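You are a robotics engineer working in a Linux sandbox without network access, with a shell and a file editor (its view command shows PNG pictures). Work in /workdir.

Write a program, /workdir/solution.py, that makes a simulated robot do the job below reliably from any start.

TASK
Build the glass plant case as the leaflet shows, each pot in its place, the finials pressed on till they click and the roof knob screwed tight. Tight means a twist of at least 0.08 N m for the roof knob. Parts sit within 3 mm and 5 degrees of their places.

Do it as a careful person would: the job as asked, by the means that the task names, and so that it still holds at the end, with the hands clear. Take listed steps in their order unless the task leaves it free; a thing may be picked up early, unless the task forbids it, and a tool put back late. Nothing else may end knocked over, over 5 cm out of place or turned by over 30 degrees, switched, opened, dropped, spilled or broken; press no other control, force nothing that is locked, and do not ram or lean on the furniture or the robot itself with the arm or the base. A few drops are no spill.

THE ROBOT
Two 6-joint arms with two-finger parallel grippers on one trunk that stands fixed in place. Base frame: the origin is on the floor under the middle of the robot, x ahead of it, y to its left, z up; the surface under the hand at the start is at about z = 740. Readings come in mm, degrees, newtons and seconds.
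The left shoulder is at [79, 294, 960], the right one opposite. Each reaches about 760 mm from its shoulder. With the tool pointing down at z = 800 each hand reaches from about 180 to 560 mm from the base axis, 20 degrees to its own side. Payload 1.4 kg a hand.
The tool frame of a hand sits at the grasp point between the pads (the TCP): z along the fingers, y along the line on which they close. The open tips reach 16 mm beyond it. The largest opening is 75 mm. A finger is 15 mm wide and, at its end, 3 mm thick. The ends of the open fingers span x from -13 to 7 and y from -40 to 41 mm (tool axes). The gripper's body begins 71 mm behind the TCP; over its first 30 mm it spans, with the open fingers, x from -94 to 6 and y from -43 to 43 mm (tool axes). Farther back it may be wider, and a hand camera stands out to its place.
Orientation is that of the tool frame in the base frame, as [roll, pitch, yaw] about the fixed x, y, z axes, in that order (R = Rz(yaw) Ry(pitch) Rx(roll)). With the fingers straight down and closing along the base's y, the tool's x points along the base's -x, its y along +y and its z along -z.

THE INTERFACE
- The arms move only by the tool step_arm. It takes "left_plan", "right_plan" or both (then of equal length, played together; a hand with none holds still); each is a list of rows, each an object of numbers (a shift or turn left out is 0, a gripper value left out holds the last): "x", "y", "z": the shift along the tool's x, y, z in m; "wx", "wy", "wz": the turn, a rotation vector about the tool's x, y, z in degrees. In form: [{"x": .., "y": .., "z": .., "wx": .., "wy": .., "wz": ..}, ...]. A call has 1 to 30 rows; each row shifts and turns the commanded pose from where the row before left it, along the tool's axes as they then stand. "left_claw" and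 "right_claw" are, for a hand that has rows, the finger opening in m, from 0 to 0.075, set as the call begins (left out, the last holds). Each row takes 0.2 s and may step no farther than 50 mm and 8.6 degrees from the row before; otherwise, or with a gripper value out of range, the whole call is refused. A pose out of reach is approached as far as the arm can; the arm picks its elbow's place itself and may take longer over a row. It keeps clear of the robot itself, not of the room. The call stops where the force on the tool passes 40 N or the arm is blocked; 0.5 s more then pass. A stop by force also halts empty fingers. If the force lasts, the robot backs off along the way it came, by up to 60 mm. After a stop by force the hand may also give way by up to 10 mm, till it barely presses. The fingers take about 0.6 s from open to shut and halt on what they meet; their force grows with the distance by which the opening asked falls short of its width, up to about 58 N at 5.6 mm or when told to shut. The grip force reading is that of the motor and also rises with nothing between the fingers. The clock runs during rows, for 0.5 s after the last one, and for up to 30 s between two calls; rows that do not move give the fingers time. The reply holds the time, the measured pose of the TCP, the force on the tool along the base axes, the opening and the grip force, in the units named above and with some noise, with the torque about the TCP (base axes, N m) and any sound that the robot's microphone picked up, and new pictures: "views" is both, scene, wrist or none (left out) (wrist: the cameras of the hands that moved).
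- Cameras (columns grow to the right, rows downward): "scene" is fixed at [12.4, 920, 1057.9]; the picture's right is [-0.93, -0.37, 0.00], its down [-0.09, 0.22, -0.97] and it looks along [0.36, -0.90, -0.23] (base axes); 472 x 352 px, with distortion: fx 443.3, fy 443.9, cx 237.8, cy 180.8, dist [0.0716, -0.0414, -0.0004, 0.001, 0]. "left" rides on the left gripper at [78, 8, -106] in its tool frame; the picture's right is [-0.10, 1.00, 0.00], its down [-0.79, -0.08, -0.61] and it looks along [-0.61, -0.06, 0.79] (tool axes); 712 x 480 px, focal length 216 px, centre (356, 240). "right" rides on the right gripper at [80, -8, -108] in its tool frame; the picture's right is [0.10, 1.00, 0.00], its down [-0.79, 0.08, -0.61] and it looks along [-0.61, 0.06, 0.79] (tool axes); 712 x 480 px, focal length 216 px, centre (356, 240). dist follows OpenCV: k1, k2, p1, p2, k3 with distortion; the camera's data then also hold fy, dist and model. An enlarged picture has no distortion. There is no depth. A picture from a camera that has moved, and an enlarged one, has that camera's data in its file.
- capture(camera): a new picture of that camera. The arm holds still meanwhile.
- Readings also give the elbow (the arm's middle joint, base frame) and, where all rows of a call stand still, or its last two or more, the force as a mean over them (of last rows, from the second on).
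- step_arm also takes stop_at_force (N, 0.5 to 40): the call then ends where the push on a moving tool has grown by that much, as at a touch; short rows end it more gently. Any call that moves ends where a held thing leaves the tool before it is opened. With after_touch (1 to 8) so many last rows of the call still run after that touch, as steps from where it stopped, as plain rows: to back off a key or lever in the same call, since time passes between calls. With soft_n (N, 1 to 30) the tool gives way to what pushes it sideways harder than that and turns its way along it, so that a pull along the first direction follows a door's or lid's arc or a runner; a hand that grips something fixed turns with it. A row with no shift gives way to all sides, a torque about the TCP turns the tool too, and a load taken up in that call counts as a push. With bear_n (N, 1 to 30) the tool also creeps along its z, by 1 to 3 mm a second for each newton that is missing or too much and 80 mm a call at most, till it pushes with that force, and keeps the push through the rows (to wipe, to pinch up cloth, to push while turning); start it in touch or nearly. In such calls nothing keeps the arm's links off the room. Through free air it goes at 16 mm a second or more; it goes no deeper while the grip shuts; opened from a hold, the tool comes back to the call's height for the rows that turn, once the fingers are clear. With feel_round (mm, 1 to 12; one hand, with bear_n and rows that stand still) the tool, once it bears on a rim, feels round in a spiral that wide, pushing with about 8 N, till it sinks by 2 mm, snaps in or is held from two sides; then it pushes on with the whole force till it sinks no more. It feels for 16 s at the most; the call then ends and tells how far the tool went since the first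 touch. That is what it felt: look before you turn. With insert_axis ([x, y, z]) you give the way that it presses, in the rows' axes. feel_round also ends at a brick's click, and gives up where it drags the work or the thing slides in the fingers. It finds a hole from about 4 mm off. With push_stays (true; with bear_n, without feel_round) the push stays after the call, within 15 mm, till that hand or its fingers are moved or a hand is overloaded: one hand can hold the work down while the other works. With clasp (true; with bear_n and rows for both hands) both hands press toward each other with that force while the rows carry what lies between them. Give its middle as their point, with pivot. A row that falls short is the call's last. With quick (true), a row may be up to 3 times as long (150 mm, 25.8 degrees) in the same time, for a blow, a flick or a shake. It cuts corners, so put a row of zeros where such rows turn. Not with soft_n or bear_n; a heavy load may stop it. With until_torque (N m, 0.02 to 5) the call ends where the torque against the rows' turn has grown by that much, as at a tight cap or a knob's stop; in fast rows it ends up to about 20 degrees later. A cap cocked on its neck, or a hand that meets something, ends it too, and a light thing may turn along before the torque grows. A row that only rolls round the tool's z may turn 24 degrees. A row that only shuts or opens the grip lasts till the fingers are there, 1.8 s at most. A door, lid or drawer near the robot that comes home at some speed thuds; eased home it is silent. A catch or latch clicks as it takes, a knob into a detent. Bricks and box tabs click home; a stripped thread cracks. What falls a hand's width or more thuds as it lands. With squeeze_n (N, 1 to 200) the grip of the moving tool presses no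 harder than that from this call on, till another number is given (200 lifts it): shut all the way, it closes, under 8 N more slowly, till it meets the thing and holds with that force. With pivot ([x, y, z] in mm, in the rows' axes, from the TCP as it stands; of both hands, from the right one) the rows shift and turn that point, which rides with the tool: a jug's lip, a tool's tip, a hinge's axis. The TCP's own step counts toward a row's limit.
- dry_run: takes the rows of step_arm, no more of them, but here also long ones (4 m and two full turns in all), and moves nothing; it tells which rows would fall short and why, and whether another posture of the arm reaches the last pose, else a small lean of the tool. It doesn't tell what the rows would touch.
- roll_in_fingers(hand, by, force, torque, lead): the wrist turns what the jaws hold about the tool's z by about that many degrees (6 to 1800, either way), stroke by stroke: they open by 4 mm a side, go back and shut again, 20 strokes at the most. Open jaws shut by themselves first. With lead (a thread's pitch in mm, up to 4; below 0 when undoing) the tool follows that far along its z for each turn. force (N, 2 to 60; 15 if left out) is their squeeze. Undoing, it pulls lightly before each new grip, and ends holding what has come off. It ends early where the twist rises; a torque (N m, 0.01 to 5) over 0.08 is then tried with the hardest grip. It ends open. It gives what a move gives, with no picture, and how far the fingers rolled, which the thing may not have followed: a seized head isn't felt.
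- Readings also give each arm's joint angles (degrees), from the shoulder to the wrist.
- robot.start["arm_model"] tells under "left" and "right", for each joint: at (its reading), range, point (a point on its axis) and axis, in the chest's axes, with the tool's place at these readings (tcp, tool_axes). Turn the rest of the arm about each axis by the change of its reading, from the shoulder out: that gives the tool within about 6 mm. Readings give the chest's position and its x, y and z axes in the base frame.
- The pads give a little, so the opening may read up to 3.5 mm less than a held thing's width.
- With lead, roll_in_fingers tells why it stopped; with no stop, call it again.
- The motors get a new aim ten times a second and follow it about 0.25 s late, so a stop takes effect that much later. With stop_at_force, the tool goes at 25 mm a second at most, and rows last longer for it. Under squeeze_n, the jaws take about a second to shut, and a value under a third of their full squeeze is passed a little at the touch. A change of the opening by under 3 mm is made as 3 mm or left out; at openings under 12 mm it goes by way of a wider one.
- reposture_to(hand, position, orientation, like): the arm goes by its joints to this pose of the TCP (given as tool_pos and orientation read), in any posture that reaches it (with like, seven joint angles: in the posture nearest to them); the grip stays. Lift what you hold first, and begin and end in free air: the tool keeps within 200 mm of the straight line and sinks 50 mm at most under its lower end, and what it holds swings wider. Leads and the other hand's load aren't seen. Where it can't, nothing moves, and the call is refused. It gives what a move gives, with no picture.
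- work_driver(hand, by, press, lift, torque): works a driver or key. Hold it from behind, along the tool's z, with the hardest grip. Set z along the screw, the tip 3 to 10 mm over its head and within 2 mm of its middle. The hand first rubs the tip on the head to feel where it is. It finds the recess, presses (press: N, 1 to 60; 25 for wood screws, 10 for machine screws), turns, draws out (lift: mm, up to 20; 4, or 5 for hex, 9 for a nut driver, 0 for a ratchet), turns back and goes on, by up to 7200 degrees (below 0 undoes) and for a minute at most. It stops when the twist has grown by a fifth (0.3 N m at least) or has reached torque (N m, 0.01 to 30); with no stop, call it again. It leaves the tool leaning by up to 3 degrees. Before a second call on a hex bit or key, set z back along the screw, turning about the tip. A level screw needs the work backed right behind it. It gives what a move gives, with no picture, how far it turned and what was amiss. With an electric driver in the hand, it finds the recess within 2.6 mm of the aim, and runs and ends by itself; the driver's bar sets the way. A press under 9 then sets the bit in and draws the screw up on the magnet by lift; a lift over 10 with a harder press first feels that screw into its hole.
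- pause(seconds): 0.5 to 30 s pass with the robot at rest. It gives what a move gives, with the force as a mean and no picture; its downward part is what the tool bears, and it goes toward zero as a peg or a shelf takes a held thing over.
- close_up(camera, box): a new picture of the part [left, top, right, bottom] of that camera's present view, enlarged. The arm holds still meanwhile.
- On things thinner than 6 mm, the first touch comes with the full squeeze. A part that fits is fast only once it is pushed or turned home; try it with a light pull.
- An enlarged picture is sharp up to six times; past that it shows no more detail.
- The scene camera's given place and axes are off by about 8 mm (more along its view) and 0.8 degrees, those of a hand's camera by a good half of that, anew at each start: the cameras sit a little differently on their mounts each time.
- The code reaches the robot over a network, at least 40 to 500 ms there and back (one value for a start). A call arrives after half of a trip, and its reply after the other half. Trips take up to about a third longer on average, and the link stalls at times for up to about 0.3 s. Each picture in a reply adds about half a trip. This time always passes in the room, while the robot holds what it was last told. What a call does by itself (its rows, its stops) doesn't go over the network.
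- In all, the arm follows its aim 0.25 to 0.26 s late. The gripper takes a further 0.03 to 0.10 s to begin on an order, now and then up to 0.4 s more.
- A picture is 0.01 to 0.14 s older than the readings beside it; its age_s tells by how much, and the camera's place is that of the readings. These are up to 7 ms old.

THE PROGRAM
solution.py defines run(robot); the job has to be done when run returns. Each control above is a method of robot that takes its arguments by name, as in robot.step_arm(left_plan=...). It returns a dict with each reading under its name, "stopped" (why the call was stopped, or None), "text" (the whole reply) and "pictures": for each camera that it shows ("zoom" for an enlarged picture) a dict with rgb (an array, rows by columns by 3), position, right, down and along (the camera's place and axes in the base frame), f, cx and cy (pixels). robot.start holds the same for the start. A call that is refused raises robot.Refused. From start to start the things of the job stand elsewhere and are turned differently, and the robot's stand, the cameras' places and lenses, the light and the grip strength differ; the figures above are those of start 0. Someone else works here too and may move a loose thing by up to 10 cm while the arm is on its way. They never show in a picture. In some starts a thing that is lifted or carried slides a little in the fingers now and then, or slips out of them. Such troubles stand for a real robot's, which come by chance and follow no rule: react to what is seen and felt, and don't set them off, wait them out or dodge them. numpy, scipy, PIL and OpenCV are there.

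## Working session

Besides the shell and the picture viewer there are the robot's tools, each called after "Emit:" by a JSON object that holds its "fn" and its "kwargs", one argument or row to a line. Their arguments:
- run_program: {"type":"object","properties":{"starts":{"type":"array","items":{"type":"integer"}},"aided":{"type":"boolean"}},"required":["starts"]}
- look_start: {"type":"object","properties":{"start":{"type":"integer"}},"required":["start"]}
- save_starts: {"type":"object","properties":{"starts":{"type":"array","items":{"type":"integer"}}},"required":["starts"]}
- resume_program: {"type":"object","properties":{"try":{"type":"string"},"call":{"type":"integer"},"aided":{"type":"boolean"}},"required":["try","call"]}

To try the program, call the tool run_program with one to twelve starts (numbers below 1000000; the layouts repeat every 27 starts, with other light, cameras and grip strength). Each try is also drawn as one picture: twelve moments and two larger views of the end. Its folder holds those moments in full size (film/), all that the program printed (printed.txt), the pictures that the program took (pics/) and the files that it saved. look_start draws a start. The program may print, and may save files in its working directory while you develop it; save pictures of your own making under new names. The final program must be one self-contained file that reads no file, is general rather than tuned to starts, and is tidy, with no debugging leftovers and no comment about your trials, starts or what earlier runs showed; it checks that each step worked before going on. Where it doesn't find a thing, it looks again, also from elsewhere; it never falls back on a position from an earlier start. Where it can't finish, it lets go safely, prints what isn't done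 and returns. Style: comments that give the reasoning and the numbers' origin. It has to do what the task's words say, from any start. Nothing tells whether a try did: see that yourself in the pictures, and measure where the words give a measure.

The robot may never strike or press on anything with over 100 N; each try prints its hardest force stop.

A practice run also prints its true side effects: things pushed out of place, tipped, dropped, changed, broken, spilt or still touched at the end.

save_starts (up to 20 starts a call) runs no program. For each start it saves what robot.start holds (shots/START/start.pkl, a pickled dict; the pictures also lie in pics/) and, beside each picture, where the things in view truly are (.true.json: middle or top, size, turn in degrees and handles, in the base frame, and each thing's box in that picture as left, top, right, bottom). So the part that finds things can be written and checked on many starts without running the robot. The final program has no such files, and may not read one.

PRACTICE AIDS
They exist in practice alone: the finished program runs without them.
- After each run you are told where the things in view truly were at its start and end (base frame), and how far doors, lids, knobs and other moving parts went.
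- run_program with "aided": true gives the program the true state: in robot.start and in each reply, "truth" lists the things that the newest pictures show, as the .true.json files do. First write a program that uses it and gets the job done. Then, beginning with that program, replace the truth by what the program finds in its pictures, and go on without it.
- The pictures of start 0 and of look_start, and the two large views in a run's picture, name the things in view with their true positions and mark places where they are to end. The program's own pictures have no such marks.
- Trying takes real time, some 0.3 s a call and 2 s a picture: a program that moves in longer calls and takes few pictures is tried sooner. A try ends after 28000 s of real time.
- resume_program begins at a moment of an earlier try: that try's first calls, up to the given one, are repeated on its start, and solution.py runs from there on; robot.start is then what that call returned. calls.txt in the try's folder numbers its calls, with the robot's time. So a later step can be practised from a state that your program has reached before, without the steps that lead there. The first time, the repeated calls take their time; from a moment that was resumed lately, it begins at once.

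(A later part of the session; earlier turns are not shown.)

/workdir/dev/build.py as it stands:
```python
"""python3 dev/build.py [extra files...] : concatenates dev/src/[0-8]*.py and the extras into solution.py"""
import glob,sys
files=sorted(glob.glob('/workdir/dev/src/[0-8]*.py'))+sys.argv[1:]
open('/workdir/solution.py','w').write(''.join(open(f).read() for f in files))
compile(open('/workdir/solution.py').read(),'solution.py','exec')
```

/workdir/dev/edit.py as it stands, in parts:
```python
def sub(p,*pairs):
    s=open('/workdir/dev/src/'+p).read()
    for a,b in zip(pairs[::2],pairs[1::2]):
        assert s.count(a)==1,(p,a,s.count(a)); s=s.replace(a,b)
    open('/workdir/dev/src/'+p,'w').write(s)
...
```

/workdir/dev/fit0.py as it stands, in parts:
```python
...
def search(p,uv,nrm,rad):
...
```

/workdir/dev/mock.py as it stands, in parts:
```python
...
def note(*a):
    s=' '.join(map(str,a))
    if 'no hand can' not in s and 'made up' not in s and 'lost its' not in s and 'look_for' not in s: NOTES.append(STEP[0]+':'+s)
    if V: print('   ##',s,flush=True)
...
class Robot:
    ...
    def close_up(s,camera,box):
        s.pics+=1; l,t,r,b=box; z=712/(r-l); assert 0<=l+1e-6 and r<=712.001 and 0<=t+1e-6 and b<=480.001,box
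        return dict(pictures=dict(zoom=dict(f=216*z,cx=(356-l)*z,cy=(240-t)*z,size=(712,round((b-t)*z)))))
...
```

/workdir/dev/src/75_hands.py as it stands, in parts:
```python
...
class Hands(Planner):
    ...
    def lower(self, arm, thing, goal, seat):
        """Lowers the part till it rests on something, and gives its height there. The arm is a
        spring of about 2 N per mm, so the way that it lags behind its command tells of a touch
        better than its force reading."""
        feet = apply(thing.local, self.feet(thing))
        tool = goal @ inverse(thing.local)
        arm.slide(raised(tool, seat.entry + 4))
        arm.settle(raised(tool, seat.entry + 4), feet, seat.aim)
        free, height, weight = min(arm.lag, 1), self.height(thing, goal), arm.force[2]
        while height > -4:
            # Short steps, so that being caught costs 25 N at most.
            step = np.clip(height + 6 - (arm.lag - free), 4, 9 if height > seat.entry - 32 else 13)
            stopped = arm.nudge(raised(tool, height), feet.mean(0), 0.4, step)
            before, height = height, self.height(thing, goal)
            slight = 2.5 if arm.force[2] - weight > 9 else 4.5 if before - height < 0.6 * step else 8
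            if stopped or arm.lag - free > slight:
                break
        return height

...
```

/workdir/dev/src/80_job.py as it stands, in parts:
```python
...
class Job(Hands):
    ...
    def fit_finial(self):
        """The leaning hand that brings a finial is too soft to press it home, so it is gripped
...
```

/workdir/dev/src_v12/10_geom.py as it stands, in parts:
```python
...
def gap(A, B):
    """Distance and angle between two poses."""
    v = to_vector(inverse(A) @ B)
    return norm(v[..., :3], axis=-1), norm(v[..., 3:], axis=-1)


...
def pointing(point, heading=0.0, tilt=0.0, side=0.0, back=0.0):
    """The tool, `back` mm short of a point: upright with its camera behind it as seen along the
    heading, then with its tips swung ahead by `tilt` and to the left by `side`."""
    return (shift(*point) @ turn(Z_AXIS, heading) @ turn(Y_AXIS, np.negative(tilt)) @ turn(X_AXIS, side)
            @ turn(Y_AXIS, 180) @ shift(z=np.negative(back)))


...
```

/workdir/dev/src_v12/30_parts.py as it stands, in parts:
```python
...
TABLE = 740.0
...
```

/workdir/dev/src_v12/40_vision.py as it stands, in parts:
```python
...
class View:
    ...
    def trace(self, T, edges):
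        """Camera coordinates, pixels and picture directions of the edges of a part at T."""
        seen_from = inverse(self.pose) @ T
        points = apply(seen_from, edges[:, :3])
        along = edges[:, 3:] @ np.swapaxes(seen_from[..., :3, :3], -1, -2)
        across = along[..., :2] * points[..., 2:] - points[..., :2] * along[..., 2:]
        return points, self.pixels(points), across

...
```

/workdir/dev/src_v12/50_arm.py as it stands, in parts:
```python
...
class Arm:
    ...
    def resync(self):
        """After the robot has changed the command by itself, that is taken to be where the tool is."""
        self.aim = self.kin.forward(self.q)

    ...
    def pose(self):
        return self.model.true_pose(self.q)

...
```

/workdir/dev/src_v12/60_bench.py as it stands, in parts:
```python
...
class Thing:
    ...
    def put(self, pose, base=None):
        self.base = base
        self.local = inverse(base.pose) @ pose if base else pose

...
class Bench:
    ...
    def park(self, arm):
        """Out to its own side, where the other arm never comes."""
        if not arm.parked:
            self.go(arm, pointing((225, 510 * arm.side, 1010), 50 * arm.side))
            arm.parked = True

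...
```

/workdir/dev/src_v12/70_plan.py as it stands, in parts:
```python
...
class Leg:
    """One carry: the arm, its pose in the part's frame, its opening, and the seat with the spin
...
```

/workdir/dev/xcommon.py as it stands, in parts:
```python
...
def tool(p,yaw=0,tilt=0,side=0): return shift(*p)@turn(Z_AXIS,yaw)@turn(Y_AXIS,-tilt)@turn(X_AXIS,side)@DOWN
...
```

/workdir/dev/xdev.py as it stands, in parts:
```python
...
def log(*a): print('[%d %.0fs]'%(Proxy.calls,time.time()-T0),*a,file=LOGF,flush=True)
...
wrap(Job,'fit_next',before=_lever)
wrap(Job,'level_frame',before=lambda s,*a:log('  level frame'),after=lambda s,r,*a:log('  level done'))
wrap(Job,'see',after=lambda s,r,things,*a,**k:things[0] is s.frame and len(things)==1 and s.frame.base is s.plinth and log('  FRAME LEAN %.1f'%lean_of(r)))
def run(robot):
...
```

Emit:
{"fn": "run_program", "kwargs": {
  "starts": [156,157,158,159,160,161,135,136]
}}

```text
start 156: the program ran to its end; ended at 1369 s after 781 calls; force stops 0; side effects: none; picture: runs/069_start156/film.png
truly, at the start (base frame, mm): case plinth middle [516.0, 116.0, 752.0], turned -174.0 degrees; pot grid middle [329.0, 233.0, 758.0], turned -83.0 degrees; orange thumb pot middle [305.0, 455.0, 773.0], turned 23.0 degrees; blue thumb pot middle [443.0, 417.0, 773.0], turned -42.0 degrees; yellow thumb pot middle [429.0, 303.0, 773.0], turned -105.0 degrees; white thumb pot middle [680.0, 407.0, 773.0], turned 42.0 degrees; corner post middle [522.0, -321.0, 819.0], turned -68.0 degrees; corner post middle [565.0, -304.0, 819.0], turned -68.0 degrees; corner post middle [607.0, -286.0, 819.0], turned -68.0 degrees; corner post middle [650.0, -269.0, 819.0], turned -68.0 degrees; short pane middle [506.0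, 335.0, 799.0], turned -87.0 degrees; short pane middle [542.0, 337.0, 799.0], turned -87.0 degrees; long pane middle [578.0, 339.0, 799.0], turned -87.0 degrees; long pane middle [614.0, 341.0, 799.0], turned -87.0 degrees; top frame middle [387.0, -145.0, 745.0], turned 94.0 degrees; glazed roof middle [580.0, -73.0, 775.0], turned -140.0 degrees
truly, at the end (base frame, mm): case plinth middle [425.0, 59.0, 752.0], turned -163.0 degrees; pot grid middle [425.0, 58.0, 764.0], turned -162.0 degrees; orange thumb pot middle [466.0, 49.0, 779.0], turned -30.0 degrees; blue thumb pot middle [398.0, 26.0, 779.0], turned 82.0 degrees; yellow thumb pot middle [453.0, 90.0, 779.0], turned 67.0 degrees; white thumb pot middle [385.0, 69.0, 779.0], turned -132.0 degrees; corner post middle [485.0, 135.0, 821.0], turned -73.0 degrees; corner post middle [518.0, 30.0, 821.0], turned -72.0 degrees; corner post middle [332.0, 87.0, 821.0], turned -72.0 degrees; corner post middle [365.0, -18.0, 821.0], turned -73.0 degrees; short pane middle [349.0, 34.0, 818.0], turned 107.0 degrees; short pane middle [502.0, 82.0, 818.0], turned -73.0 degrees; long pane middle [410.0, 111.0, 818.0], turned 17.0 degrees; long pane middle [442.0, 6.0, 818.0], turned 17.0 degrees; top frame middle [425.0, 59.0, 879.0], turned 17.0 degrees; glazed roof middle [425.0, 59.0, 912.0], turned -164.0 degrees
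The pane needs another try: the pane did not come out of the pane rack.
The knob needs another try: the fingers could not get round the knob.
The knob holds a twist of 0.47 N m.
reached step 24 calls 781 real 1471 cpu 93

start 157: the program ran to its end; ended at 1331 s after 767 calls; force stops 0; side effects: none; picture: runs/069_start157/film.png
truly, at the start (base frame, mm): case plinth middle [378.0, 136.0, 752.0], turned -93.0 degrees; pot grid middle [548.0, 156.0, 758.0], turned 173.0 degrees; orange thumb pot middle [534.0, 476.0, 773.0], turned -161.0 degrees; blue thumb pot middle [255.0, 208.0, 773.0], turned -119.0 degrees; yellow thumb pot middle [355.0, 490.0, 773.0], turned 7.0 degrees; white thumb pot middle [626.0, 388.0, 773.0], turned 132.0 degrees; corner post middle [432.0, -303.0, 819.0], turned -86.0 degrees; corner post middle [478.0, -300.0, 819.0], turned -86.0 degrees; corner post middle [524.0, -297.0, 819.0], turned -86.0 degrees; corner post middle [570.0, -294.0, 819.0], turned -86.0 degrees; short pane middle [441.0, 345.0, 799.0], turned -90.0 degrees; short pane middle [477.0, 345.0, 799.0], turned -90.0 degrees; long pane middle [513.0, 345.0, 799.0], turned -90.0 degrees; long pane middle [549.0, 345.0, 799.0], turned -90.0 degrees; top frame middle [350.0, -122.0, 745.0], turned -91.0 degrees; glazed roof middle [561.0, -48.0, 775.0], turned -113.0 degrees
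truly, at the end (base frame, mm): case plinth middle [379.0, 136.0, 752.0], turned -93.0 degrees; pot grid middle [379.0, 136.0, 764.0], turned 87.0 degrees; orange thumb pot middle [402.0, 171.0, 779.0], turned -43.0 degrees; blue thumb pot middle [399.0, 100.0, 779.0], turned 117.0 degrees; yellow thumb pot middle [361.0, 173.0, 779.0], turned -13.0 degrees; white thumb pot middle [356.0, 102.0, 779.0], turned -169.0 degrees; corner post middle [438.0, 213.0, 821.0], turned -3.0 degrees; corner post middle [328.0, 219.0, 821.0], turned -3.0 degrees; corner post middle [429.0, 53.0, 821.0], turned -3.0 degrees; corner post middle [319.0, 59.0, 821.0], turned -3.0 degrees; short pane middle [384.0, 216.0, 818.0], turned -4.0 degrees; short pane middle [375.0, 56.0, 818.0], turned 177.0 degrees; long pane middle [324.0, 138.0, 818.0], turned -93.0 degrees; long pane middle [433.0, 132.0, 818.0], turned 87.0 degrees; top frame middle [379.0, 136.0, 879.0], turned -94.0 degrees; glazed roof middle [379.0, 135.0, 912.0], turned -94.0 degrees
The knob needs another try: the knob has moved.
The knob holds a twist of 0.46 N m.
reached step 24 calls 767 real 1405 cpu 97

start 158: the program ran to its end; ended at 1267 s after 756 calls; force stops 1, the hardest at 49 N; side effects: none; picture: runs/069_start158/film.png
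truly, at the start (base frame, mm): case plinth middle [464.0, -33.0, 752.0], turned 110.0 degrees; pot grid middle [218.0, 67.0, 758.0], turned 108.0 degrees; orange thumb pot middle [260.0, 333.0, 773.0], turned -58.0 degrees; blue thumb pot middle [285.0, 413.0, 773.0], turned 4.0 degrees; yellow thumb pot middle [560.0, 301.0, 773.0], turned -37.0 degrees; white thumb pot middle [329.0, 141.0, 773.0], turned 27.0 degrees; corner post middle [401.0, -394.0, 819.0], turned -92.0 degrees; corner post middle [447.0, -396.0, 819.0], turned -92.0 degrees; corner post middle [493.0, -398.0, 819.0], turned -92.0 degrees; corner post middle [539.0, -400.0, 819.0], turned -92.0 degrees; short pane middle [392.0, 227.0, 799.0], turned -90.0 degrees; short pane middle [428.0, 226.0, 799.0], turned -90.0 degrees; long pane middle [464.0, 226.0, 799.0], turned -90.0 degrees; long pane middle [500.0, 226.0, 799.0], turned -90.0 degrees; top frame middle [283.0, -303.0, 745.0], turned -96.0 degrees; glazed roof middle [432.0, -275.0, 775.0], turned -90.0 degrees
truly, at the end (base frame, mm): case plinth middle [389.0, -20.0, 752.0], turned 85.0 degrees; pot grid middle [389.0, -20.0, 764.0], turned 85.0 degrees; orange thumb pot middle [414.0, 13.0, 779.0], turned 45.0 degrees; blue thumb pot middle [407.0, -58.0, 779.0], turned -116.0 degrees; yellow thumb pot middle [371.0, 18.0, 779.0], turned -25.0 degrees; white thumb pot middle [363.0, -55.0, 779.0], turned -15.0 degrees; corner post middle [451.0, 55.0, 821.0], turned -5.0 degrees; corner post middle [342.0, 64.0, 821.0], turned -5.0 degrees; corner post middle [437.0, -105.0, 821.0], turned -95.0 degrees; corner post middle [327.0, -95.0, 821.0], turned -95.0 degrees; short pane middle [397.0, 60.0, 818.0], turned -5.0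 degrees; short pane middle [383.0, -100.0, 818.0], turned -5.0 degrees; long pane middle [334.0, -15.0, 818.0], turned -95.0 degrees; long pane middle [444.0, -25.0, 818.0], turned -95.0 degrees; top frame middle [389.0, -20.0, 879.0], turned 85.0 degrees; glazed roof middle [389.0, -20.0, 912.0], turned -96.0 degrees
The knob needs another try: the left hand lost its load.
The knob holds a twist of 0.37 N m.
reached step 24 calls 756 real 1392 cpu 94

start 159: the program ran to its end; ended at 1624 s after 825 calls; force stops 0; side effects: none; picture: runs/069_start159/film.png
truly, at the start (base frame, mm): case plinth middle [406.0, 56.0, 752.0], turned -59.0 degrees; pot grid middle [276.0, 268.0, 758.0], turned -5.0 degrees; orange thumb pot middle [311.0, 481.0, 773.0], turned -11.0 degrees; blue thumb pot middle [268.0, 378.0, 773.0], turned -60.0 degrees; yellow thumb pot middle [469.0, 498.0, 773.0], turned -80.0 degrees; white thumb pot middle [683.0, 224.0, 773.0], turned 126.0 degrees; corner post middle [363.0, -341.0, 819.0], turned -103.0 degrees; corner post middle [408.0, -351.0, 819.0], turned -103.0 degrees; corner post middle [453.0, -362.0, 819.0], turned -103.0 degrees; corner post middle [497.0, -372.0, 819.0], turned -103.0 degrees; short pane middle [403.0, 328.0, 799.0], turned -88.0 degrees; short pane middle [439.0, 329.0, 799.0], turned -88.0 degrees; long pane middle [475.0, 330.0, 799.0], turned -88.0 degrees; long pane middle [511.0, 331.0, 799.0], turned -88.0 degrees; top frame middle [350.0, -201.0, 745.0], turned -6.0 degrees; glazed roof middle [577.0, -198.0, 775.0], turned 129.0 degrees
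truly, at the end (base frame, mm): case plinth middle [345.0, 44.0, 752.0], turned -85.0 degrees; pot grid middle [347.0, 45.0, 764.0], turned 95.0 degrees; orange thumb pot middle [364.0, 82.0, 779.0], turned 42.0 degrees; blue thumb pot middle [371.0, 11.0, 779.0], turned 171.0 degrees; yellow thumb pot middle [321.0, 78.0, 779.0], turned -118.0 degrees; white thumb pot middle [328.0, 7.0, 779.0], turned 65.0 degrees; corner post middle [394.0, 128.0, 821.0], turned 5.0 degrees; corner post middle [284.0, 120.0, 821.0], turned 5.0 degrees; corner post middle [297.0, -40.0, 821.0], turned -85.0 degrees; short pane middle [340.0, 124.0, 818.0], turned -176.0 degrees; short pane middle [352.0, -35.0, 818.0], turned -176.0 degrees; long pane middle [291.0, 41.0, 818.0], turned 94.0 degrees; long pane middle [400.0, 49.0, 818.0], turned 94.0 degrees; top frame middle [345.0, 44.0, 879.0], turned -86.0 degrees; glazed roof middle [345.0, 45.0, 912.0], turned 93.0 degrees; finial middle [297.0, -40.0, 899.0], turned 170.0 degrees
The finial needs another try: the fingers did not close well on the finial.
The finial needs another try: the fingers could not get round the finial.
The knob needs another try: the left hand lost its load.
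The knob holds a twist of 0.44 N m.
reached step 24 calls 825 real 1625 cpu 120

start 160: the program ran to its end; ended at 1270 s after 728 calls; force stops 0; side effects: none; picture: runs/069_start160/film.png
truly, at the start (base frame, mm): case plinth middle [387.0, 150.0, 752.0], turned -90.0 degrees; pot grid middle [300.0, 430.0, 758.0], turned -115.0 degrees; orange thumb pot middle [267.0, 109.0, 773.0], turned -118.0 degrees; blue thumb pot middle [349.0, 574.0, 773.0], turned -23.0 degrees; yellow thumb pot middle [465.0, 584.0, 773.0], turned -79.0 degrees; white thumb pot middle [553.0, 163.0, 773.0], turned -126.0 degrees; corner post middle [396.0, -203.0, 819.0], turned -91.0 degrees; corner post middle [442.0, -204.0, 819.0], turned -91.0 degrees; corner post middle [488.0, -204.0, 819.0], turned -91.0 degrees; corner post middle [534.0, -205.0, 819.0], turned -91.0 degrees; short pane middle [443.0, 391.0, 799.0], turned -89.0 degrees; short pane middle [479.0, 392.0, 799.0], turned -89.0 degrees; long pane middle [515.0, 392.0, 799.0], turned -89.0 degrees; long pane middle [551.0, 393.0, 799.0], turned -89.0 degrees; top frame middle [313.0, -75.0, 745.0], turned -1.0 degrees; glazed roof middle [514.0, -57.0, 775.0], turned 122.0 degrees
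truly, at the end (base frame, mm): case plinth middle [387.0, 150.0, 752.0], turned -90.0 degrees; pot grid middle [387.0, 149.0, 764.0], turned -90.0 degrees; orange thumb pot middle [409.0, 186.0, 779.0], turned -70.0 degrees; blue thumb pot middle [409.0, 115.0, 779.0], turned -122.0 degrees; yellow thumb pot middle [367.0, 185.0, 779.0], turned -145.0 degrees; white thumb pot middle [365.0, 114.0, 779.0], turned 12.0 degrees; corner post middle [442.0, 230.0, 821.0], turned 0.0 degrees; corner post middle [332.0, 230.0, 821.0], turned 0.0 degrees; corner post middle [442.0, 70.0, 821.0], turned -90.0 degrees; corner post middle [332.0, 70.0, 821.0], turned 0.0 degrees; short pane middle [388.0, 230.0, 818.0], turned 179.0 degrees; short pane middle [387.0, 70.0, 818.0], turned 180.0 degrees; long pane middle [332.0, 149.0, 818.0], turned 90.0 degrees; long pane middle [442.0, 149.0, 818.0], turned 90.0 degrees; top frame middle [387.0, 150.0, 879.0], turned -90.0 degrees; glazed roof middle [387.0, 149.0, 913.0], turned 89.0 degrees
The grid needs another try: the grid has moved.
The knob holds a twist of 0.43 N m.
reached step 24 calls 728 real 1357 cpu 89

start 161: the program ran to its end; ended at 1520 s after 794 calls; force stops 0; side effects: none; picture: runs/069_start161/film.png
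truly, at the start (base frame, mm): case plinth middle [506.0, 123.0, 752.0], turned -107.0 degrees; pot grid middle [326.0, 381.0, 758.0], turned -101.0 degrees; orange thumb pot middle [326.0, 217.0, 773.0], turned 149.0 degrees; blue thumb pot middle [520.0, 526.0, 773.0], turned -106.0 degrees; yellow thumb pot middle [372.0, 517.0, 773.0], turned 50.0 degrees; white thumb pot middle [751.0, 390.0, 773.0], turned 44.0 degrees; corner post middle [495.0, -191.0, 819.0], turned -87.0 degrees; corner post middle [541.0, -189.0, 819.0], turned -87.0 degrees; corner post middle [587.0, -187.0, 819.0], turned -87.0 degrees; corner post middle [632.0, -185.0, 819.0], turned -87.0 degrees; short pane middle [447.0, 349.0, 799.0], turned -77.0 degrees; short pane middle [482.0, 357.0, 799.0], turned -77.0 degrees; long pane middle [517.0, 365.0, 799.0], turned -77.0 degrees; long pane middle [552.0, 374.0, 799.0], turned -77.0 degrees; top frame middle [375.0, -103.0, 745.0], turned -89.0 degrees; glazed roof middle [560.0, -70.0, 775.0], turned -165.0 degrees
truly, at the end (base frame, mm): case plinth middle [352.0, 105.0, 752.0], turned -95.0 degrees; pot grid middle [352.0, 104.0, 764.0], turned -95.0 degrees; orange thumb pot middle [378.0, 138.0, 779.0], turned 170.0 degrees; blue thumb pot middle [371.0, 67.0, 779.0], turned -161.0 degrees; yellow thumb pot middle [335.0, 141.0, 779.0], turned -69.0 degrees; white thumb pot middle [328.0, 71.0, 779.0], turned -61.0 degrees; corner post middle [414.0, 179.0, 821.0], turned -5.0 degrees; corner post middle [304.0, 189.0, 821.0], turned -5.0 degrees; corner post middle [399.0, 20.0, 821.0], turned -6.0 degrees; corner post middle [290.0, 30.0, 821.0], turned -5.0 degrees; short pane middle [360.0, 184.0, 818.0], turned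 -6.0 degrees; short pane middle [344.0, 25.0, 818.0], turned -6.0 degrees; long pane middle [297.0, 111.0, 818.0], turned -96.0 degrees; long pane middle [407.0, 101.0, 818.0], turned -96.0 degrees; top frame middle [352.0, 105.0, 879.0], turned -96.0 degrees; glazed roof middle [352.0, 105.0, 913.0], turned -96.0 degrees
The orange pot needs another try: the orange pot is not where it was expected.
The pane needs another try: the pane has moved.
The pane needs another try: the pane has moved.
The knob holds a twist of 0.37 N m.
reached step 24 calls 794 real 1531 cpu 114

start 135: the program ran to its end; ended at 1470 s after 746 calls; force stops 0; side effects: none; picture: runs/069_start135/film.png
truly, at the start (base frame, mm): case plinth middle [496.0, 80.0, 752.0], turned 24.0 degrees; pot grid middle [286.0, 249.0, 758.0], turned -98.0 degrees; orange thumb pot middle [206.0, 394.0, 773.0], turned 180.0 degrees; blue thumb pot middle [338.0, 504.0, 773.0], turned 42.0 degrees; yellow thumb pot middle [442.0, 477.0, 773.0], turned -97.0 degrees; white thumb pot middle [279.0, 395.0, 773.0], turned 50.0 degrees; corner post middle [348.0, -360.0, 819.0], turned -93.0 degrees; corner post middle [394.0, -363.0, 819.0], turned -93.0 degrees; corner post middle [440.0, -365.0, 819.0], turned -93.0 degrees; corner post middle [485.0, -368.0, 819.0], turned -93.0 degrees; short pane middle [379.0, 348.0, 799.0], turned -95.0 degrees; short pane middle [415.0, 345.0, 799.0], turned -95.0 degrees; long pane middle [451.0, 342.0, 799.0], turned -95.0 degrees; long pane middle [486.0, 338.0, 799.0], turned -95.0 degrees; top frame middle [348.0, -180.0, 745.0], turned -87.0 degrees; glazed roof middle [576.0, -248.0, 775.0], turned 85.0 degrees
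truly, at the end (base frame, mm): case plinth middle [343.0, 36.0, 752.0], turned -1.0 degrees; pot grid middle [343.0, 36.0, 764.0], turned 178.0 degrees; orange thumb pot middle [307.0, 59.0, 779.0], turned -178.0 degrees; blue thumb pot middle [380.0, 57.0, 779.0], turned 119.0 degrees; yellow thumb pot middle [306.0, 15.0, 779.0], turned 28.0 degrees; white thumb pot middle [377.0, 14.0, 779.0], turned -88.0 degrees; corner post middle [424.0, 89.0, 821.0], turned -1.0 degrees; corner post middle [422.0, -21.0, 821.0], turned -91.0 degrees; corner post middle [264.0, 93.0, 821.0], turned -2.0 degrees; corner post middle [262.0, -17.0, 821.0], turned -2.0 degrees; short pane middle [263.0, 39.0, 818.0], turned 88.0 degrees; short pane middle [423.0, 35.0, 818.0], turned 88.0 degrees; long pane middle [345.0, 91.0, 818.0], turned 178.0 degrees; long pane middle [342.0, -19.0, 818.0], turned 178.0 degrees; top frame middle [343.0, 36.0, 879.0], turned -2.0 degrees; glazed roof middle [343.0, 36.0, 912.0], turned 177.0 degrees
The knob holds a twist of 0.32 N m.
reached step 24 calls 746 real 1504 cpu 89

start 136: the program ran to its end; ended at 1312 s after 749 calls; force stops 0; side effects: none; picture: runs/069_start136/film.png
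truly, at the start (base frame, mm): case plinth middle [476.0, 82.0, 752.0], turned -86.0 degrees; pot grid middle [374.0, 293.0, 758.0], turned 84.0 degrees; orange thumb pot middle [317.0, 131.0, 773.0], turned 7.0 degrees; blue thumb pot middle [462.0, 464.0, 773.0], turned 61.0 degrees; yellow thumb pot middle [280.0, 257.0, 773.0], turned 53.0 degrees; white thumb pot middle [355.0, 420.0, 773.0], turned -143.0 degrees; corner post middle [438.0, -280.0, 819.0], turned -113.0 degrees; corner post middle [480.0, -297.0, 819.0], turned -113.0 degrees; corner post middle [523.0, -315.0, 819.0], turned -113.0 degrees; corner post middle [565.0, -333.0, 819.0], turned -113.0 degrees; short pane middle [491.0, 303.0, 799.0], turned -73.0 degrees; short pane middle [525.0, 314.0, 799.0], turned -73.0 degrees; long pane middle [560.0, 324.0, 799.0], turned -73.0 degrees; long pane middle [594.0, 335.0, 799.0], turned -73.0 degrees; top frame middle [372.0, -128.0, 745.0], turned -90.0 degrees; glazed roof middle [569.0, -125.0, 775.0], turned 88.0 degrees
truly, at the end (base frame, mm): case plinth middle [377.0, 71.0, 752.0], turned -88.0 degrees; pot grid middle [377.0, 70.0, 764.0], turned 92.0 degrees; orange thumb pot middle [396.0, 106.0, 779.0], turned 164.0 degrees; blue thumb pot middle [399.0, 36.0, 779.0], turned 20.0 degrees; yellow thumb pot middle [355.0, 104.0, 779.0], turned 106.0 degrees; white thumb pot middle [356.0, 35.0, 779.0], turned 13.0 degrees; corner post middle [429.0, 153.0, 821.0], turned 2.0 degrees; corner post middle [319.0, 149.0, 821.0], turned 2.0 degrees; corner post middle [435.0, -7.0, 821.0], turned -88.0 degrees; corner post middle [325.0, -11.0, 821.0], turned -88.0 degrees; short pane middle [374.0, 151.0, 818.0], turned 2.0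 degrees; short pane middle [380.0, -9.0, 818.0], turned 2.0 degrees; long pane middle [322.0, 69.0, 818.0], turned -88.0 degrees; long pane middle [432.0, 72.0, 818.0], turned -88.0 degrees; top frame middle [377.0, 71.0, 879.0], turned -88.0 degrees; glazed roof middle [377.0, 70.0, 912.0], turned 91.0 degrees
The knob holds a twist of 0.39 N m.
reached step 24 calls 749 real 1385 cpu 100
```

```bash
cd /workdir; python3 dev/build.py; for d in runs/069_*; do echo "$d: $(grep -E 'LEVER|no lever|FRAME LEAN|level frame|snap' $d/trace.txt | sed -E 's/^\[[0-9]+ [0-9]+s\] +//; s/! step_arm None //; s/FRAME LEAN/L/; s/level frame/|/' | tr '\n' ' ' | cut -c1-330)"; done; grep -n -B6 -A4 "step_arm force\|! step_arm [a-z]" runs/069_start158/trace.txt | grep -v "fit#" | cut -c1-200 | tail -40
```

```text
runs/069_start135: L 0.5 LEVER F [ 0.1  1.6 10.7] lag 10.620501306231063 ['heard: snap'] | L 0.1 ['heard: snap'] | L 0.2 ['heard: snap'] | L 0.1 ['heard: snap'] | L 0.1 L 0.5 
runs/069_start136: L 0.1 LEVER F [ 2.9 -1.8 16.7] lag 8.88379089814589 ['heard: snap'] | L 0.1 ['heard: snap'] | L 0.9 ['heard: snap'] | L 0.1 ['heard: snap'] | L 0.4 L 0.2 
runs/069_start156: no lever: like 156 ['heard: snap'] | L 0.4 ['heard: snap'] | L 0.3 ['heard: snap'] | L 0.3 ['heard: snap'] | L 0.3 L 0.3 
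runs/069_start157: L 0.1 LEVER F [ 1.1 -0.9 15.6] lag 8.901240565073977 ['heard: snap'] | L 0.2 ['heard: snap'] | L 0.2 ['heard: snap'] | L 0.2 ['heard: snap'] | L 0.2 L 1.6 L 0.5 
runs/069_start158: L 0.4 LEVER F [-0.5  1.2 11.3] lag 8.249066747924758 ['heard: snap'] | L 0.2 ['heard: snap'] | L 0.3 ['heard: snap'] | L 0.3 ['heard: snap'] | L 0.1 L 0.4 
runs/069_start159: L 0.1 LEVER F [ 2.9 -1.5 18.5] lag 7.7990905981924925 ['heard: snap'] | L 0.2 ['heard: snap'] | L 0.2 ['heard: snap'] | L 0.3 ['heard: snap'] | L 0.2 L 0.2 
runs/069_start160: L 0.1 LEVER F [ 3.3 -0.9 16.9] lag 9.057418094716695 ['heard: snap'] | L 0.3 ['heard: snap'] | L 0.4 ['heard: snap'] | L 0.2 ['heard: snap'] | L 0.3 L 0.1 
runs/069_start161: L 0.2 LEVER F [ 0.9 -0.2 12.6] lag 7.052607847376294 ['heard: snap'] | L 0.1 ['heard: snap'] | L 1.1 ['heard: snap'] | L 0.3 ['heard: snap'] | L 0.1 L 0.2 
248-[542 940s]  leg finial right from [ 521. -462.  758.] lean 20 to [ 306. -432.  758.] lean 20 table
249-[545 944s]   look [ 522. -464.  747.]
250-[545 944s]     judge finial 0.90 [ 506.33 -472.68  747.86] [0.33 0.33 0.33]
254:[555 957s]   ! step_arm stopped in row 3 (right hand): the force on the tool passed its limit at 49 N (the readings are from after the stop); the commanded pose is now the measured one ['stopped i
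255-[555 957s]   lowered h 5.1 lag -0.0 F [-4.5  1.2 18.3]
256-[557 959s]  leg finial right from [ 308. -427.  756.] lean 50 to [ 443. -106.  903.] lean 40 plinth
257-[559 961s]   look [ 308. -431.  747.]
258-[559 961s]     judge finial 0.94 [ 308.49 -445.75  749.82] [0.33 0.33 0.33]
--
306-[662 1108s] STEP 23 the knob
307-[662 1109s]  leg knob left from [389. 366. 767.] lean 30 to [387. -16. 971.] lean 30 plinth
308-[665 1113s]   look [391. 370. 755.]
309-[665 1113s]     judge knob 0.89 [391.9  369.8  737.67] [0.33 0.33 0.33]
311:[670 1117s]   ! step_arm stopped in row 5 (left hand): the held thing left the tool; the commanded pose is now the measured one ['stopped in row 5 (left hand): the held thing left the tool; the co
312-[670 1117s]   TROUBLE the left hand lost its load
313-[673 1120s]   look [392. 370. 750.]
314-[673 1120s]     judge knob 0.89 [391.69 372.12 735.41] [0.33 0.33 0.33]
315-[673 1120s]     judge knob 0.40 [375.14 531.11 743.49] [0.33 0.33 0.33]
--
331-[688 1140s]   lowered h -0.3 lag 3.8 F [-2.4 -2.2  7.1]
334-[690 1142s]   first turn from [ 52.67  25.72  78.39  53.24 124.84  58.5 ]
335-[691 1152s]   first turn done, joints [ 34.14  38.94  56.72  77.99  50.12 -76.49] F [1.3 0.  7. ] Tz 0.0
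337:[753 1385s]   ! step_arm stopped in row 15 (right hand): the torque grew by the amount asked; the commanded pose is now the measured one ['stopped in row 15 (right hand): the torque grew by the am
338-[756 1392s] STEP 24 end
```

```bash
cd /workdir; python3 - <<'E'
import glob,re
import numpy as np
rows=[]
for f in sorted(glob.glob('runs/0[3-6]*/trace.txt')):
    leg=None
    for l in open(f):
        m=re.search(r'leg (.*?) (left|right) from \[(.*?)\] lean (\d+) to \[(.*?)\] lean (\d+) (.*)',l)
        if m:
            p=np.array(m.group(5).split(),float); r=np.hypot(p[0]-79,p[1]-(294 if m.group(2)=='left' else -294)); leg=(m.group(1).split()[-1],r,int(m.group(6)),m.group(7).strip(),p[2])
        m=re.search(r'passed its limit at (\d+)',l)
        if m: print('STOP',f.split('/')[1],m.group(1),leg)
        m=re.search(r'lowered h (\S+) lag (\S+) F \[(.*?)\]',l)
        if m and leg: rows.append((leg[1],float(m.group(1)),float(m.group(2)),float(m.group(3).split()[2]),leg[3]=='table',leg[2],leg[4]))
R=np.array(rows)
for a,b in ((0,220),(220,260),(260,300),(300,350),(350,400),(400,450),(450,520),(520,700)):
    for t in (1,0):
        s=R[(R[:,0]>=a)&(R[:,0]<b)&(R[:,4]==t)&(R[:,2]>1)]
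        if len(s): print(a,b,'table' if t else 'seat ',len(s),'h %.1f..%.1f'%(s[:,1].min(),s[:,1].max()),'lag med %.1f max %.1f'%(np.median(s[:,2]),s[:,2].max()),'F med %.0f max %.0f'%(np.median(s[:,3]),s[:,3].max()),'F/lag med %.1f 90%% %.1f'%(np.median(s[:,3]/s[:,2]),np.percentile(s[:,3]/s[:,2],90)))
E
sed -n 248,258p runs/069_start158/trace.txt | cut -c1-260; sed -n 548,558p runs/069_start158/calls.txt
```

```text
STOP 030_start0 41 None
STOP 032_start1 44 ('pot', np.float64(308.4234102658227), 30, 'plinth', np.float64(789.0))
STOP 032_start1 40 ('pot', np.float64(308.4234102658227), 30, 'plinth', np.float64(789.0))
STOP 032_start1 47 ('pane', np.float64(395.5363447270048), 19, 'plinth', np.float64(838.0))
STOP 033_start4 40 ('plinth', np.float64(264.0378760708395), 0, 'table', np.float64(766.0))
STOP 047_start49 40 ('finial', np.float64(235.30830839560255), 35, 'table', np.float64(759.0))
STOP 064_start115 40 ('finial', np.float64(360.0), 40, 'plinth', np.float64(903.0))
STOP 069_start158 49 ('finial', np.float64(265.6557923328607), 20, 'table', np.float64(758.0))
0 220 table 15 h -1.5..3.3 lag med 4.9 max 8.3 F med 20 max 36 F/lag med 4.0 90% 9.0
220 260 table 25 h -1.7..3.5 lag med 4.9 max 8.0 F med 22 max 29 F/lag med 4.0 90% 5.9
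220 260 seat  8 h -0.8..4.0 lag med 4.9 max 7.9 F med 5 max 21 F/lag med 1.0 90% 4.4
260 300 table 37 h -7.7..3.3 lag med 5.3 max 8.2 F med 16 max 28 F/lag med 3.0 90% 4.4
260 300 seat  30 h -2.1..5.5 lag med 5.0 max 8.8 F med 15 max 27 F/lag med 3.0 90% 6.4
300 350 table 38 h -1.9..3.5 lag med 5.2 max 8.4 F med 13 max 20 F/lag med 2.6 90% 4.0
300 350 seat  160 h -2.9..19.6 lag med 4.8 max 13.9 F med 12 max 34 F/lag med 2.7 90% 5.3
350 400 table 45 h -1.8..3.3 lag med 5.3 max 8.8 F med 12 max 19 F/lag med 2.3 90% 3.4
350 400 seat  258 h -3.5..18.2 lag med 5.0 max 9.6 F med 10 max 18 F/lag med 2.1 90% 3.3
400 450 table 16 h -1.4..1.6 lag med 5.8 max 8.9 F med 12 max 13 F/lag med 1.8 90% 2.6
400 450 seat  268 h -4.0..97.1 lag med 5.5 max 15.4 F med 9 max 23 F/lag med 1.7 90% 2.5
450 520 table 12 h -1.6..3.2 lag med 5.7 max 8.3 F med 7 max 11 F/lag med 1.3 90% 2.0
450 520 seat  148 h -3.1..18.4 lag med 5.5 max 10.6 F med 8 max 16 F/lag med 1.5 90% 2.2
520 700 table 17 h -1.3..2.2 lag med 5.2 max 8.7 F med 6 max 10 F/lag med 1.2 90% 1.7
520 700 seat  70 h -3.4..17.2 lag med 6.2 max 11.8 F med 7 max 11 F/lag med 1.1 90% 1.9
[542 940s]  leg finial right from [ 521. -462.  758.] lean 20 to [ 306. -432.  758.] lean 20 table
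[545 944s]   look [ 522. -464.  747.]
[545 944s]     judge finial 0.90 [ 506.33 -472.68  747.86] [0.33 0.33 0.33]
[547 946s]    fit#110 finial sh 0.89 n 85 su 1.9 d [-0.29  1.62  2.53 -0.16 -0.05  0.73] sd [0.3  0.32 0.13 0.42 0.32 0.33]
[553 954s]    fit#111 finial(held) sh 0.71 n 55 su 5.0 d [-1.17  0.17  1.91 -2.63  3.2   1.4 ] sd [0.37 0.48 0.24 0.47 0.41 1.27]
[553 954s]    fit#112 finial(held) sh 0.91 n 71 su 2.2 d [-2.14 -0.2   2.93 -4.07  4.78  0.69] sd [0.32 0.48 0.25 0.79 0.53 3.62]
[555 957s]   ! step_arm stopped in row 3 (right hand): the force on the tool passed its limit at 49 N (the readings are from after the stop); the commanded pose is now the measured one ['stopped in row 3 (right hand): the force on the tool passed its limit at 
[555 957s]   lowered h 5.1 lag -0.0 F [-4.5  1.2 18.3]
[557 959s]  leg finial right from [ 308. -427.  756.] lean 50 to [ 443. -106.  903.] lean 40 plinth
[559 961s]   look [ 308. -431.  747.]
[559 961s]     judge finial 0.94 [ 308.49 -445.75  749.82] [0.33 0.33 0.33]
548 851.2 s step_arm
549 852.6 s step_arm
550 854.2 s step_arm
551 855.8 s step_arm
552 860.2 s step_arm
553 860.3 s close_up
554 861.9 s step_arm
555 863.3 s step_arm
556 864.3 s step_arm
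557 866.6 s step_arm
558 869.4 s step_arm
```

```bash
cd /workdir/dev; cat > /tmp/e.py <<'E'
from edit import *
sub('75_hands.py','''        """Lowers the part till it rests on something, and gives its height there. The arm is a
        spring of about 2 N per mm, so the way that it lags behind its command tells of a touch
        better than its force reading."""''','''        """Lowers the part till it rests on something, and gives its height there. The arm is a
        spring of 1 N per mm far out and 4 close to its base, so the way that it lags behind its
        command tells of a touch better than its force reading."""''',
'''        while height > -4:
            # Short steps, so that being caught costs 25 N at most.
            step = np.clip(height + 6 - (arm.lag - free), 4, 9 if height > seat.entry - 32 else 13)
''','''        softness = np.clip(norm(tool[:2, 3] - arm.kin.base) / 360, 0.6, 1)
        while height > -4:
            # Short steps, so that being caught costs no more than about 25 N.
            step = np.clip(height + 6 - (arm.lag - free), 4, softness * (9 if height > seat.entry - 32 else 13))
''')
E
PYTHONPATH=. python3 /tmp/e.py
cat > /tmp/x.py <<'E'
rob=job.arms[0].robot; R=rob.robot.start
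for a in job.arms: a.note(R); a.resync(); a.parked=gap(a.pose,pointing((225,510*a.side,1010),50*a.side))[0]<40; log(a.hand,a.pose[:3,3],a.parked,a.width)
zoom=lambda:rob.close_up(camera='scene',box=[170.,120.,370.,260.])
zoom()
pin=min(job.pins,key=lambda s:norm(s.pose[:2,3]-(486,134)))
finial=min(job.finials,key=lambda t:min(norm(t.middle-(*arm.kin.base,TABLE)) for arm in job.arms))
finial.put(pin.pose,job.plinth)
job.park(job.arms[1]); zoom()
job.leg=Leg(job.arms[0],None,0,pin); job.arms[0].clicked=False
job.fit_next=lambda *a:(finial,pin); job.fit_finial(); del job.fit_next
zoom()
job.fit_finial(); zoom()
E
python3 cfg.py ck=069_start156:18 extra=/tmp/x.py moves=1; W=150 ./tr.sh 069_start156 18 18 | head -12
```

```text
try 069_start156 call 497
[497 901s] STEP 18 the finials
[497 901s] no lever: like 156
[497 903s] leg finial left from [ 264. -201. 756.] lean 45 to [471. 148. 902.] lean 45 plinth
[500 909s] judge finial 0.92 [ 258.92 -221.38 747.11] [0.33 0.33 0.33]
[518 935s] lowered h 2.5 lag 2.9 F [-2.2 -0.3 3.2]
[520 939s] leg finial left from [469. 141. 904.] lean 15 to [469. 139. 904.] lean 15 plinth
[528 951s] ! step_arm None ['heard: snap']
[530 955s] level frame
[531 956s] FRAME LEAN 0.4
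[531 956s] level done
```

Emit:
{"fn": "resume_program", "kwargs": {
  "try": "068_start156",
  "call": 537
}}

```text
start 156: the program ran to its end; ended at 1045 s after 116 calls; force stops 0; side effects: none; picture: runs/070_start156/film.png
truly, at the start (base frame, mm): case plinth middle [516.0, 116.0, 752.0], turned -174.0 degrees; pot grid middle [329.0, 233.0, 758.0], turned -83.0 degrees; orange thumb pot middle [305.0, 455.0, 773.0], turned 23.0 degrees; blue thumb pot middle [443.0, 417.0, 773.0], turned -42.0 degrees; yellow thumb pot middle [429.0, 303.0, 773.0], turned -105.0 degrees; white thumb pot middle [680.0, 407.0, 773.0], turned 42.0 degrees; corner post middle [522.0, -321.0, 819.0], turned -68.0 degrees; corner post middle [565.0, -304.0, 819.0], turned -68.0 degrees; corner post middle [607.0, -286.0, 819.0], turned -68.0 degrees; corner post middle [650.0, -269.0, 819.0], turned -68.0 degrees; short pane middle [506.0, 335.0, 799.0], turned -87.0 degrees; short pane middle [542.0, 337.0, 799.0], turned -87.0 degrees; long pane middle [578.0, 339.0, 799.0], turned -87.0 degrees; long pane middle [614.0, 341.0, 799.0], turned -87.0 degrees; top frame middle [387.0, -145.0, 745.0], turned 94.0 degrees; glazed roof middle [580.0, -73.0, 775.0], turned -140.0 degrees
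truly, at the end (base frame, mm): case plinth middle [426.0, 57.0, 752.0], turned -162.0 degrees; pot grid middle [427.0, 58.0, 764.0], turned -162.0 degrees; orange thumb pot middle [467.0, 48.0, 779.0], turned -30.0 degrees; blue thumb pot middle [400.0, 26.0, 779.0], turned 87.0 degrees; yellow thumb pot middle [455.0, 89.0, 779.0], turned 67.0 degrees; white thumb pot middle [386.0, 68.0, 779.0], turned -134.0 degrees; corner post middle [486.0, 134.0, 821.0], turned -72.0 degrees; corner post middle [520.0, 29.0, 821.0], turned -72.0 degrees; corner post middle [333.0, 85.0, 821.0], turned -72.0 degrees; corner post middle [367.0, -20.0, 821.0], turned -72.0 degrees; short pane middle [350.0, 32.0, 818.0], turned 108.0 degrees; short pane middle [503.0, 81.0, 818.0], turned -72.0 degrees; long pane middle [411.0, 110.0, 818.0], turned 18.0 degrees; long pane middle [444.0, 5.0, 818.0], turned -162.0 degrees; top frame middle [426.0, 57.0, 879.0], turned 18.0 degrees; glazed roof middle [580.0, -73.0, 775.0], turned -140.0 degrees
reached step 18 calls 613 real 725 cpu 7
```

```bash
cd /workdir/dev; grep -v "   mv" ../runs/070_start156/trace.txt | cut -c1-170 | head -50; ls ../runs/070_start156/pics/*.png | head -30 | xargs -n1 basename | tr '\n' ' '
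```

```text
[0 532s] begin 12:59:30
[497 532s] STEP 18 the finials
[497 532s] left [ 225.1   511.84 1008.55] True 13.4
[497 532s] right [479.58 114.41 916.12] False 24.0
[499 535s]   ! step_arm None ['hardest press of base, trunk or arm so far: 35 N']
[500 536s]  leg finial left from [469. 139. 904.] lean 15 to [469. 139. 904.] lean 15 plinth
[501 538s]   ! step_arm None ['hardest press of base, trunk or arm so far: 35 N']
[502 539s]    fit#1 finial sh 0.87 n 82 su 2.6 d [1.68 1.46 3.74 0.4  0.25 0.07] sd [0.34 0.12 0.4  0.23 0.45 1.11]
[503 539s]   ! step_arm None ['hardest press of base, trunk or arm so far: 35 N']
[504 540s]   ! step_arm None ['hardest press of base, trunk or arm so far: 35 N']
[505 541s]   ! step_arm None ['hardest press of base, trunk or arm so far: 35 N']
[506 543s]   ! step_arm None ['hardest press of base, trunk or arm so far: 35 N']
[507 545s]   ! step_arm None ['hardest press of base, trunk or arm so far: 35 N']
[508 547s]   ! step_arm None ['hardest press of base, trunk or arm so far: 35 N']
[509 549s]   ! step_arm None ['hardest press of base, trunk or arm so far: 35 N']
[510 551s]   ! step_arm None ['hardest press of base, trunk or arm so far: 35 N']
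[511 553s]   ! step_arm None ['hardest press of base, trunk or arm so far: 35 N']
[512 554s]   ! step_arm None ['hardest press of base, trunk or arm so far: 35 N']
[513 556s]   ! step_arm None ['hardest press of base, trunk or arm so far: 35 N']
[514 558s]   ! step_arm None ['hardest press of base, trunk or arm so far: 35 N']
[515 561s]   ! step_arm None ['hardest press of base, trunk or arm so far: 35 N']
[515 561s]   level frame
[516 562s]    fit#2 frame sh 0.79 n 172 su 3.4 d [ 0.71  0.39 12.75 -2.48  6.3  -0.07] sd [0.54 0.21 0.38 0.28 0.23 0.21]
[516 562s]    fit#3 frame sh 0.92 n 203 su 1.1 d [ 2.26 -1.25 11.28 -2.12  6.13  0.26] sd [0.53 0.22 0.36 0.23 0.23 0.18]
[516 562s]   FRAME LEAN 6.5
[517 564s]   ! step_arm None ['hardest press of base, trunk or arm so far: 35 N']
[518 566s]   ! step_arm stopped in row 4 (left hand): the force on the tool changed by as much as was asked; the commanded pose now lies on the row's line, as far along a
[519 567s]   ! step_arm None ['hardest press of base, trunk or arm so far: 35 N']
[520 568s]    fit#4 frame sh 0.57 n 159 su 1.1 d [-0.45  0.63  0.8   0.86  1.91 -0.53] sd [0.1  0.2  0.28 0.16 0.2  0.11]
[520 568s]    fit#5 frame sh 0.97 n 307 su 1.4 d [ 1.09  0.38 11.28 -9.62 -2.91  0.85] sd [0.09 0.08 0.17 0.11 0.13 0.05]
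[520 568s]   FRAME LEAN 10.0
[521 570s]   ! step_arm None ['hardest press of base, trunk or arm so far: 35 N']
[522 572s]   ! step_arm None ['hardest press of base, trunk or arm so far: 35 N']
[523 575s]   ! step_arm None ['hardest press of base, trunk or arm so far: 35 N']
[524 577s]   ! step_arm None ['hardest press of base, trunk or arm so far: 35 N']
[525 578s]    fit#6 frame sh 0.58 n 154 su 2.1 d [-3.01 -0.32  4.7  -2.01  2.18  0.98] sd [0.16 0.11 0.21 0.22 0.12 0.09]
[525 578s]    fit#7 frame sh 0.94 n 277 su 3.6 d [ 0.68  1.73 12.12  2.33 -6.88  1.49] sd [0.07 0.09 0.17 0.17 0.08 0.06]
[525 578s]   FRAME LEAN 7.3
[526 580s]   ! step_arm None ['hardest press of base, trunk or arm so far: 35 N']
[527 582s]   ! step_arm None ['hardest press of base, trunk or arm so far: 35 N']
[528 585s]   ! step_arm None ['hardest press of base, trunk or arm so far: 35 N']
[529 587s]   ! step_arm None ['hardest press of base, trunk or arm so far: 35 N']
[529 587s]   level done
[529 587s]  leg finial left from [467. 136. 904.] lean 30 to [472. 145. 904.] lean 30 plinth
[530 588s]   ! step_arm None ['hardest press of base, trunk or arm so far: 35 N']
[531 589s]    fit#8 finial sh 0.33 n 26 su 2.6 d [ 2.12 -5.07  1.24  0.34  0.13 -0.42] sd [0.79 0.27 0.44 0.48 0.63 1.11]
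[531 589s]    fit#9 finial sh 0.31 n 26 su 2.7 d [ 6.89  1.49  2.83  5.04  1.06 -0.37] sd [1.25 0.27 0.62 0.46 1.45 3.32]
[531 589s]    fit#10 finial sh 0.69 n 61 su 3.7 d [ 0.7   1.79  4.02 17.95  2.64 -0.4 ] sd [0.58 0.07 0.47 0.26 1.2  7.73]
[532 590s]   ! step_arm None ['hardest press of base, trunk or arm so far: 35 N']
[533 591s]   ! step_arm None ['hardest press of base, trunk or arm so far: 35 N']
587_zoom.png 589_zoom.png 592_zoom.png 606_zoom.png 610_zoom.png 615_zoom.png 622_zoom.png 642_zoom.png 644_zoom.png 656_zoom.png 657_zoom.png 660_zoom.png 662_zoom.png 668_zoom.png 674_zoom.png 676_zoom.png 682_zoom.png 683_zoom.png 695_zoom.png 705_zoom.png 706_zoom.png 
```

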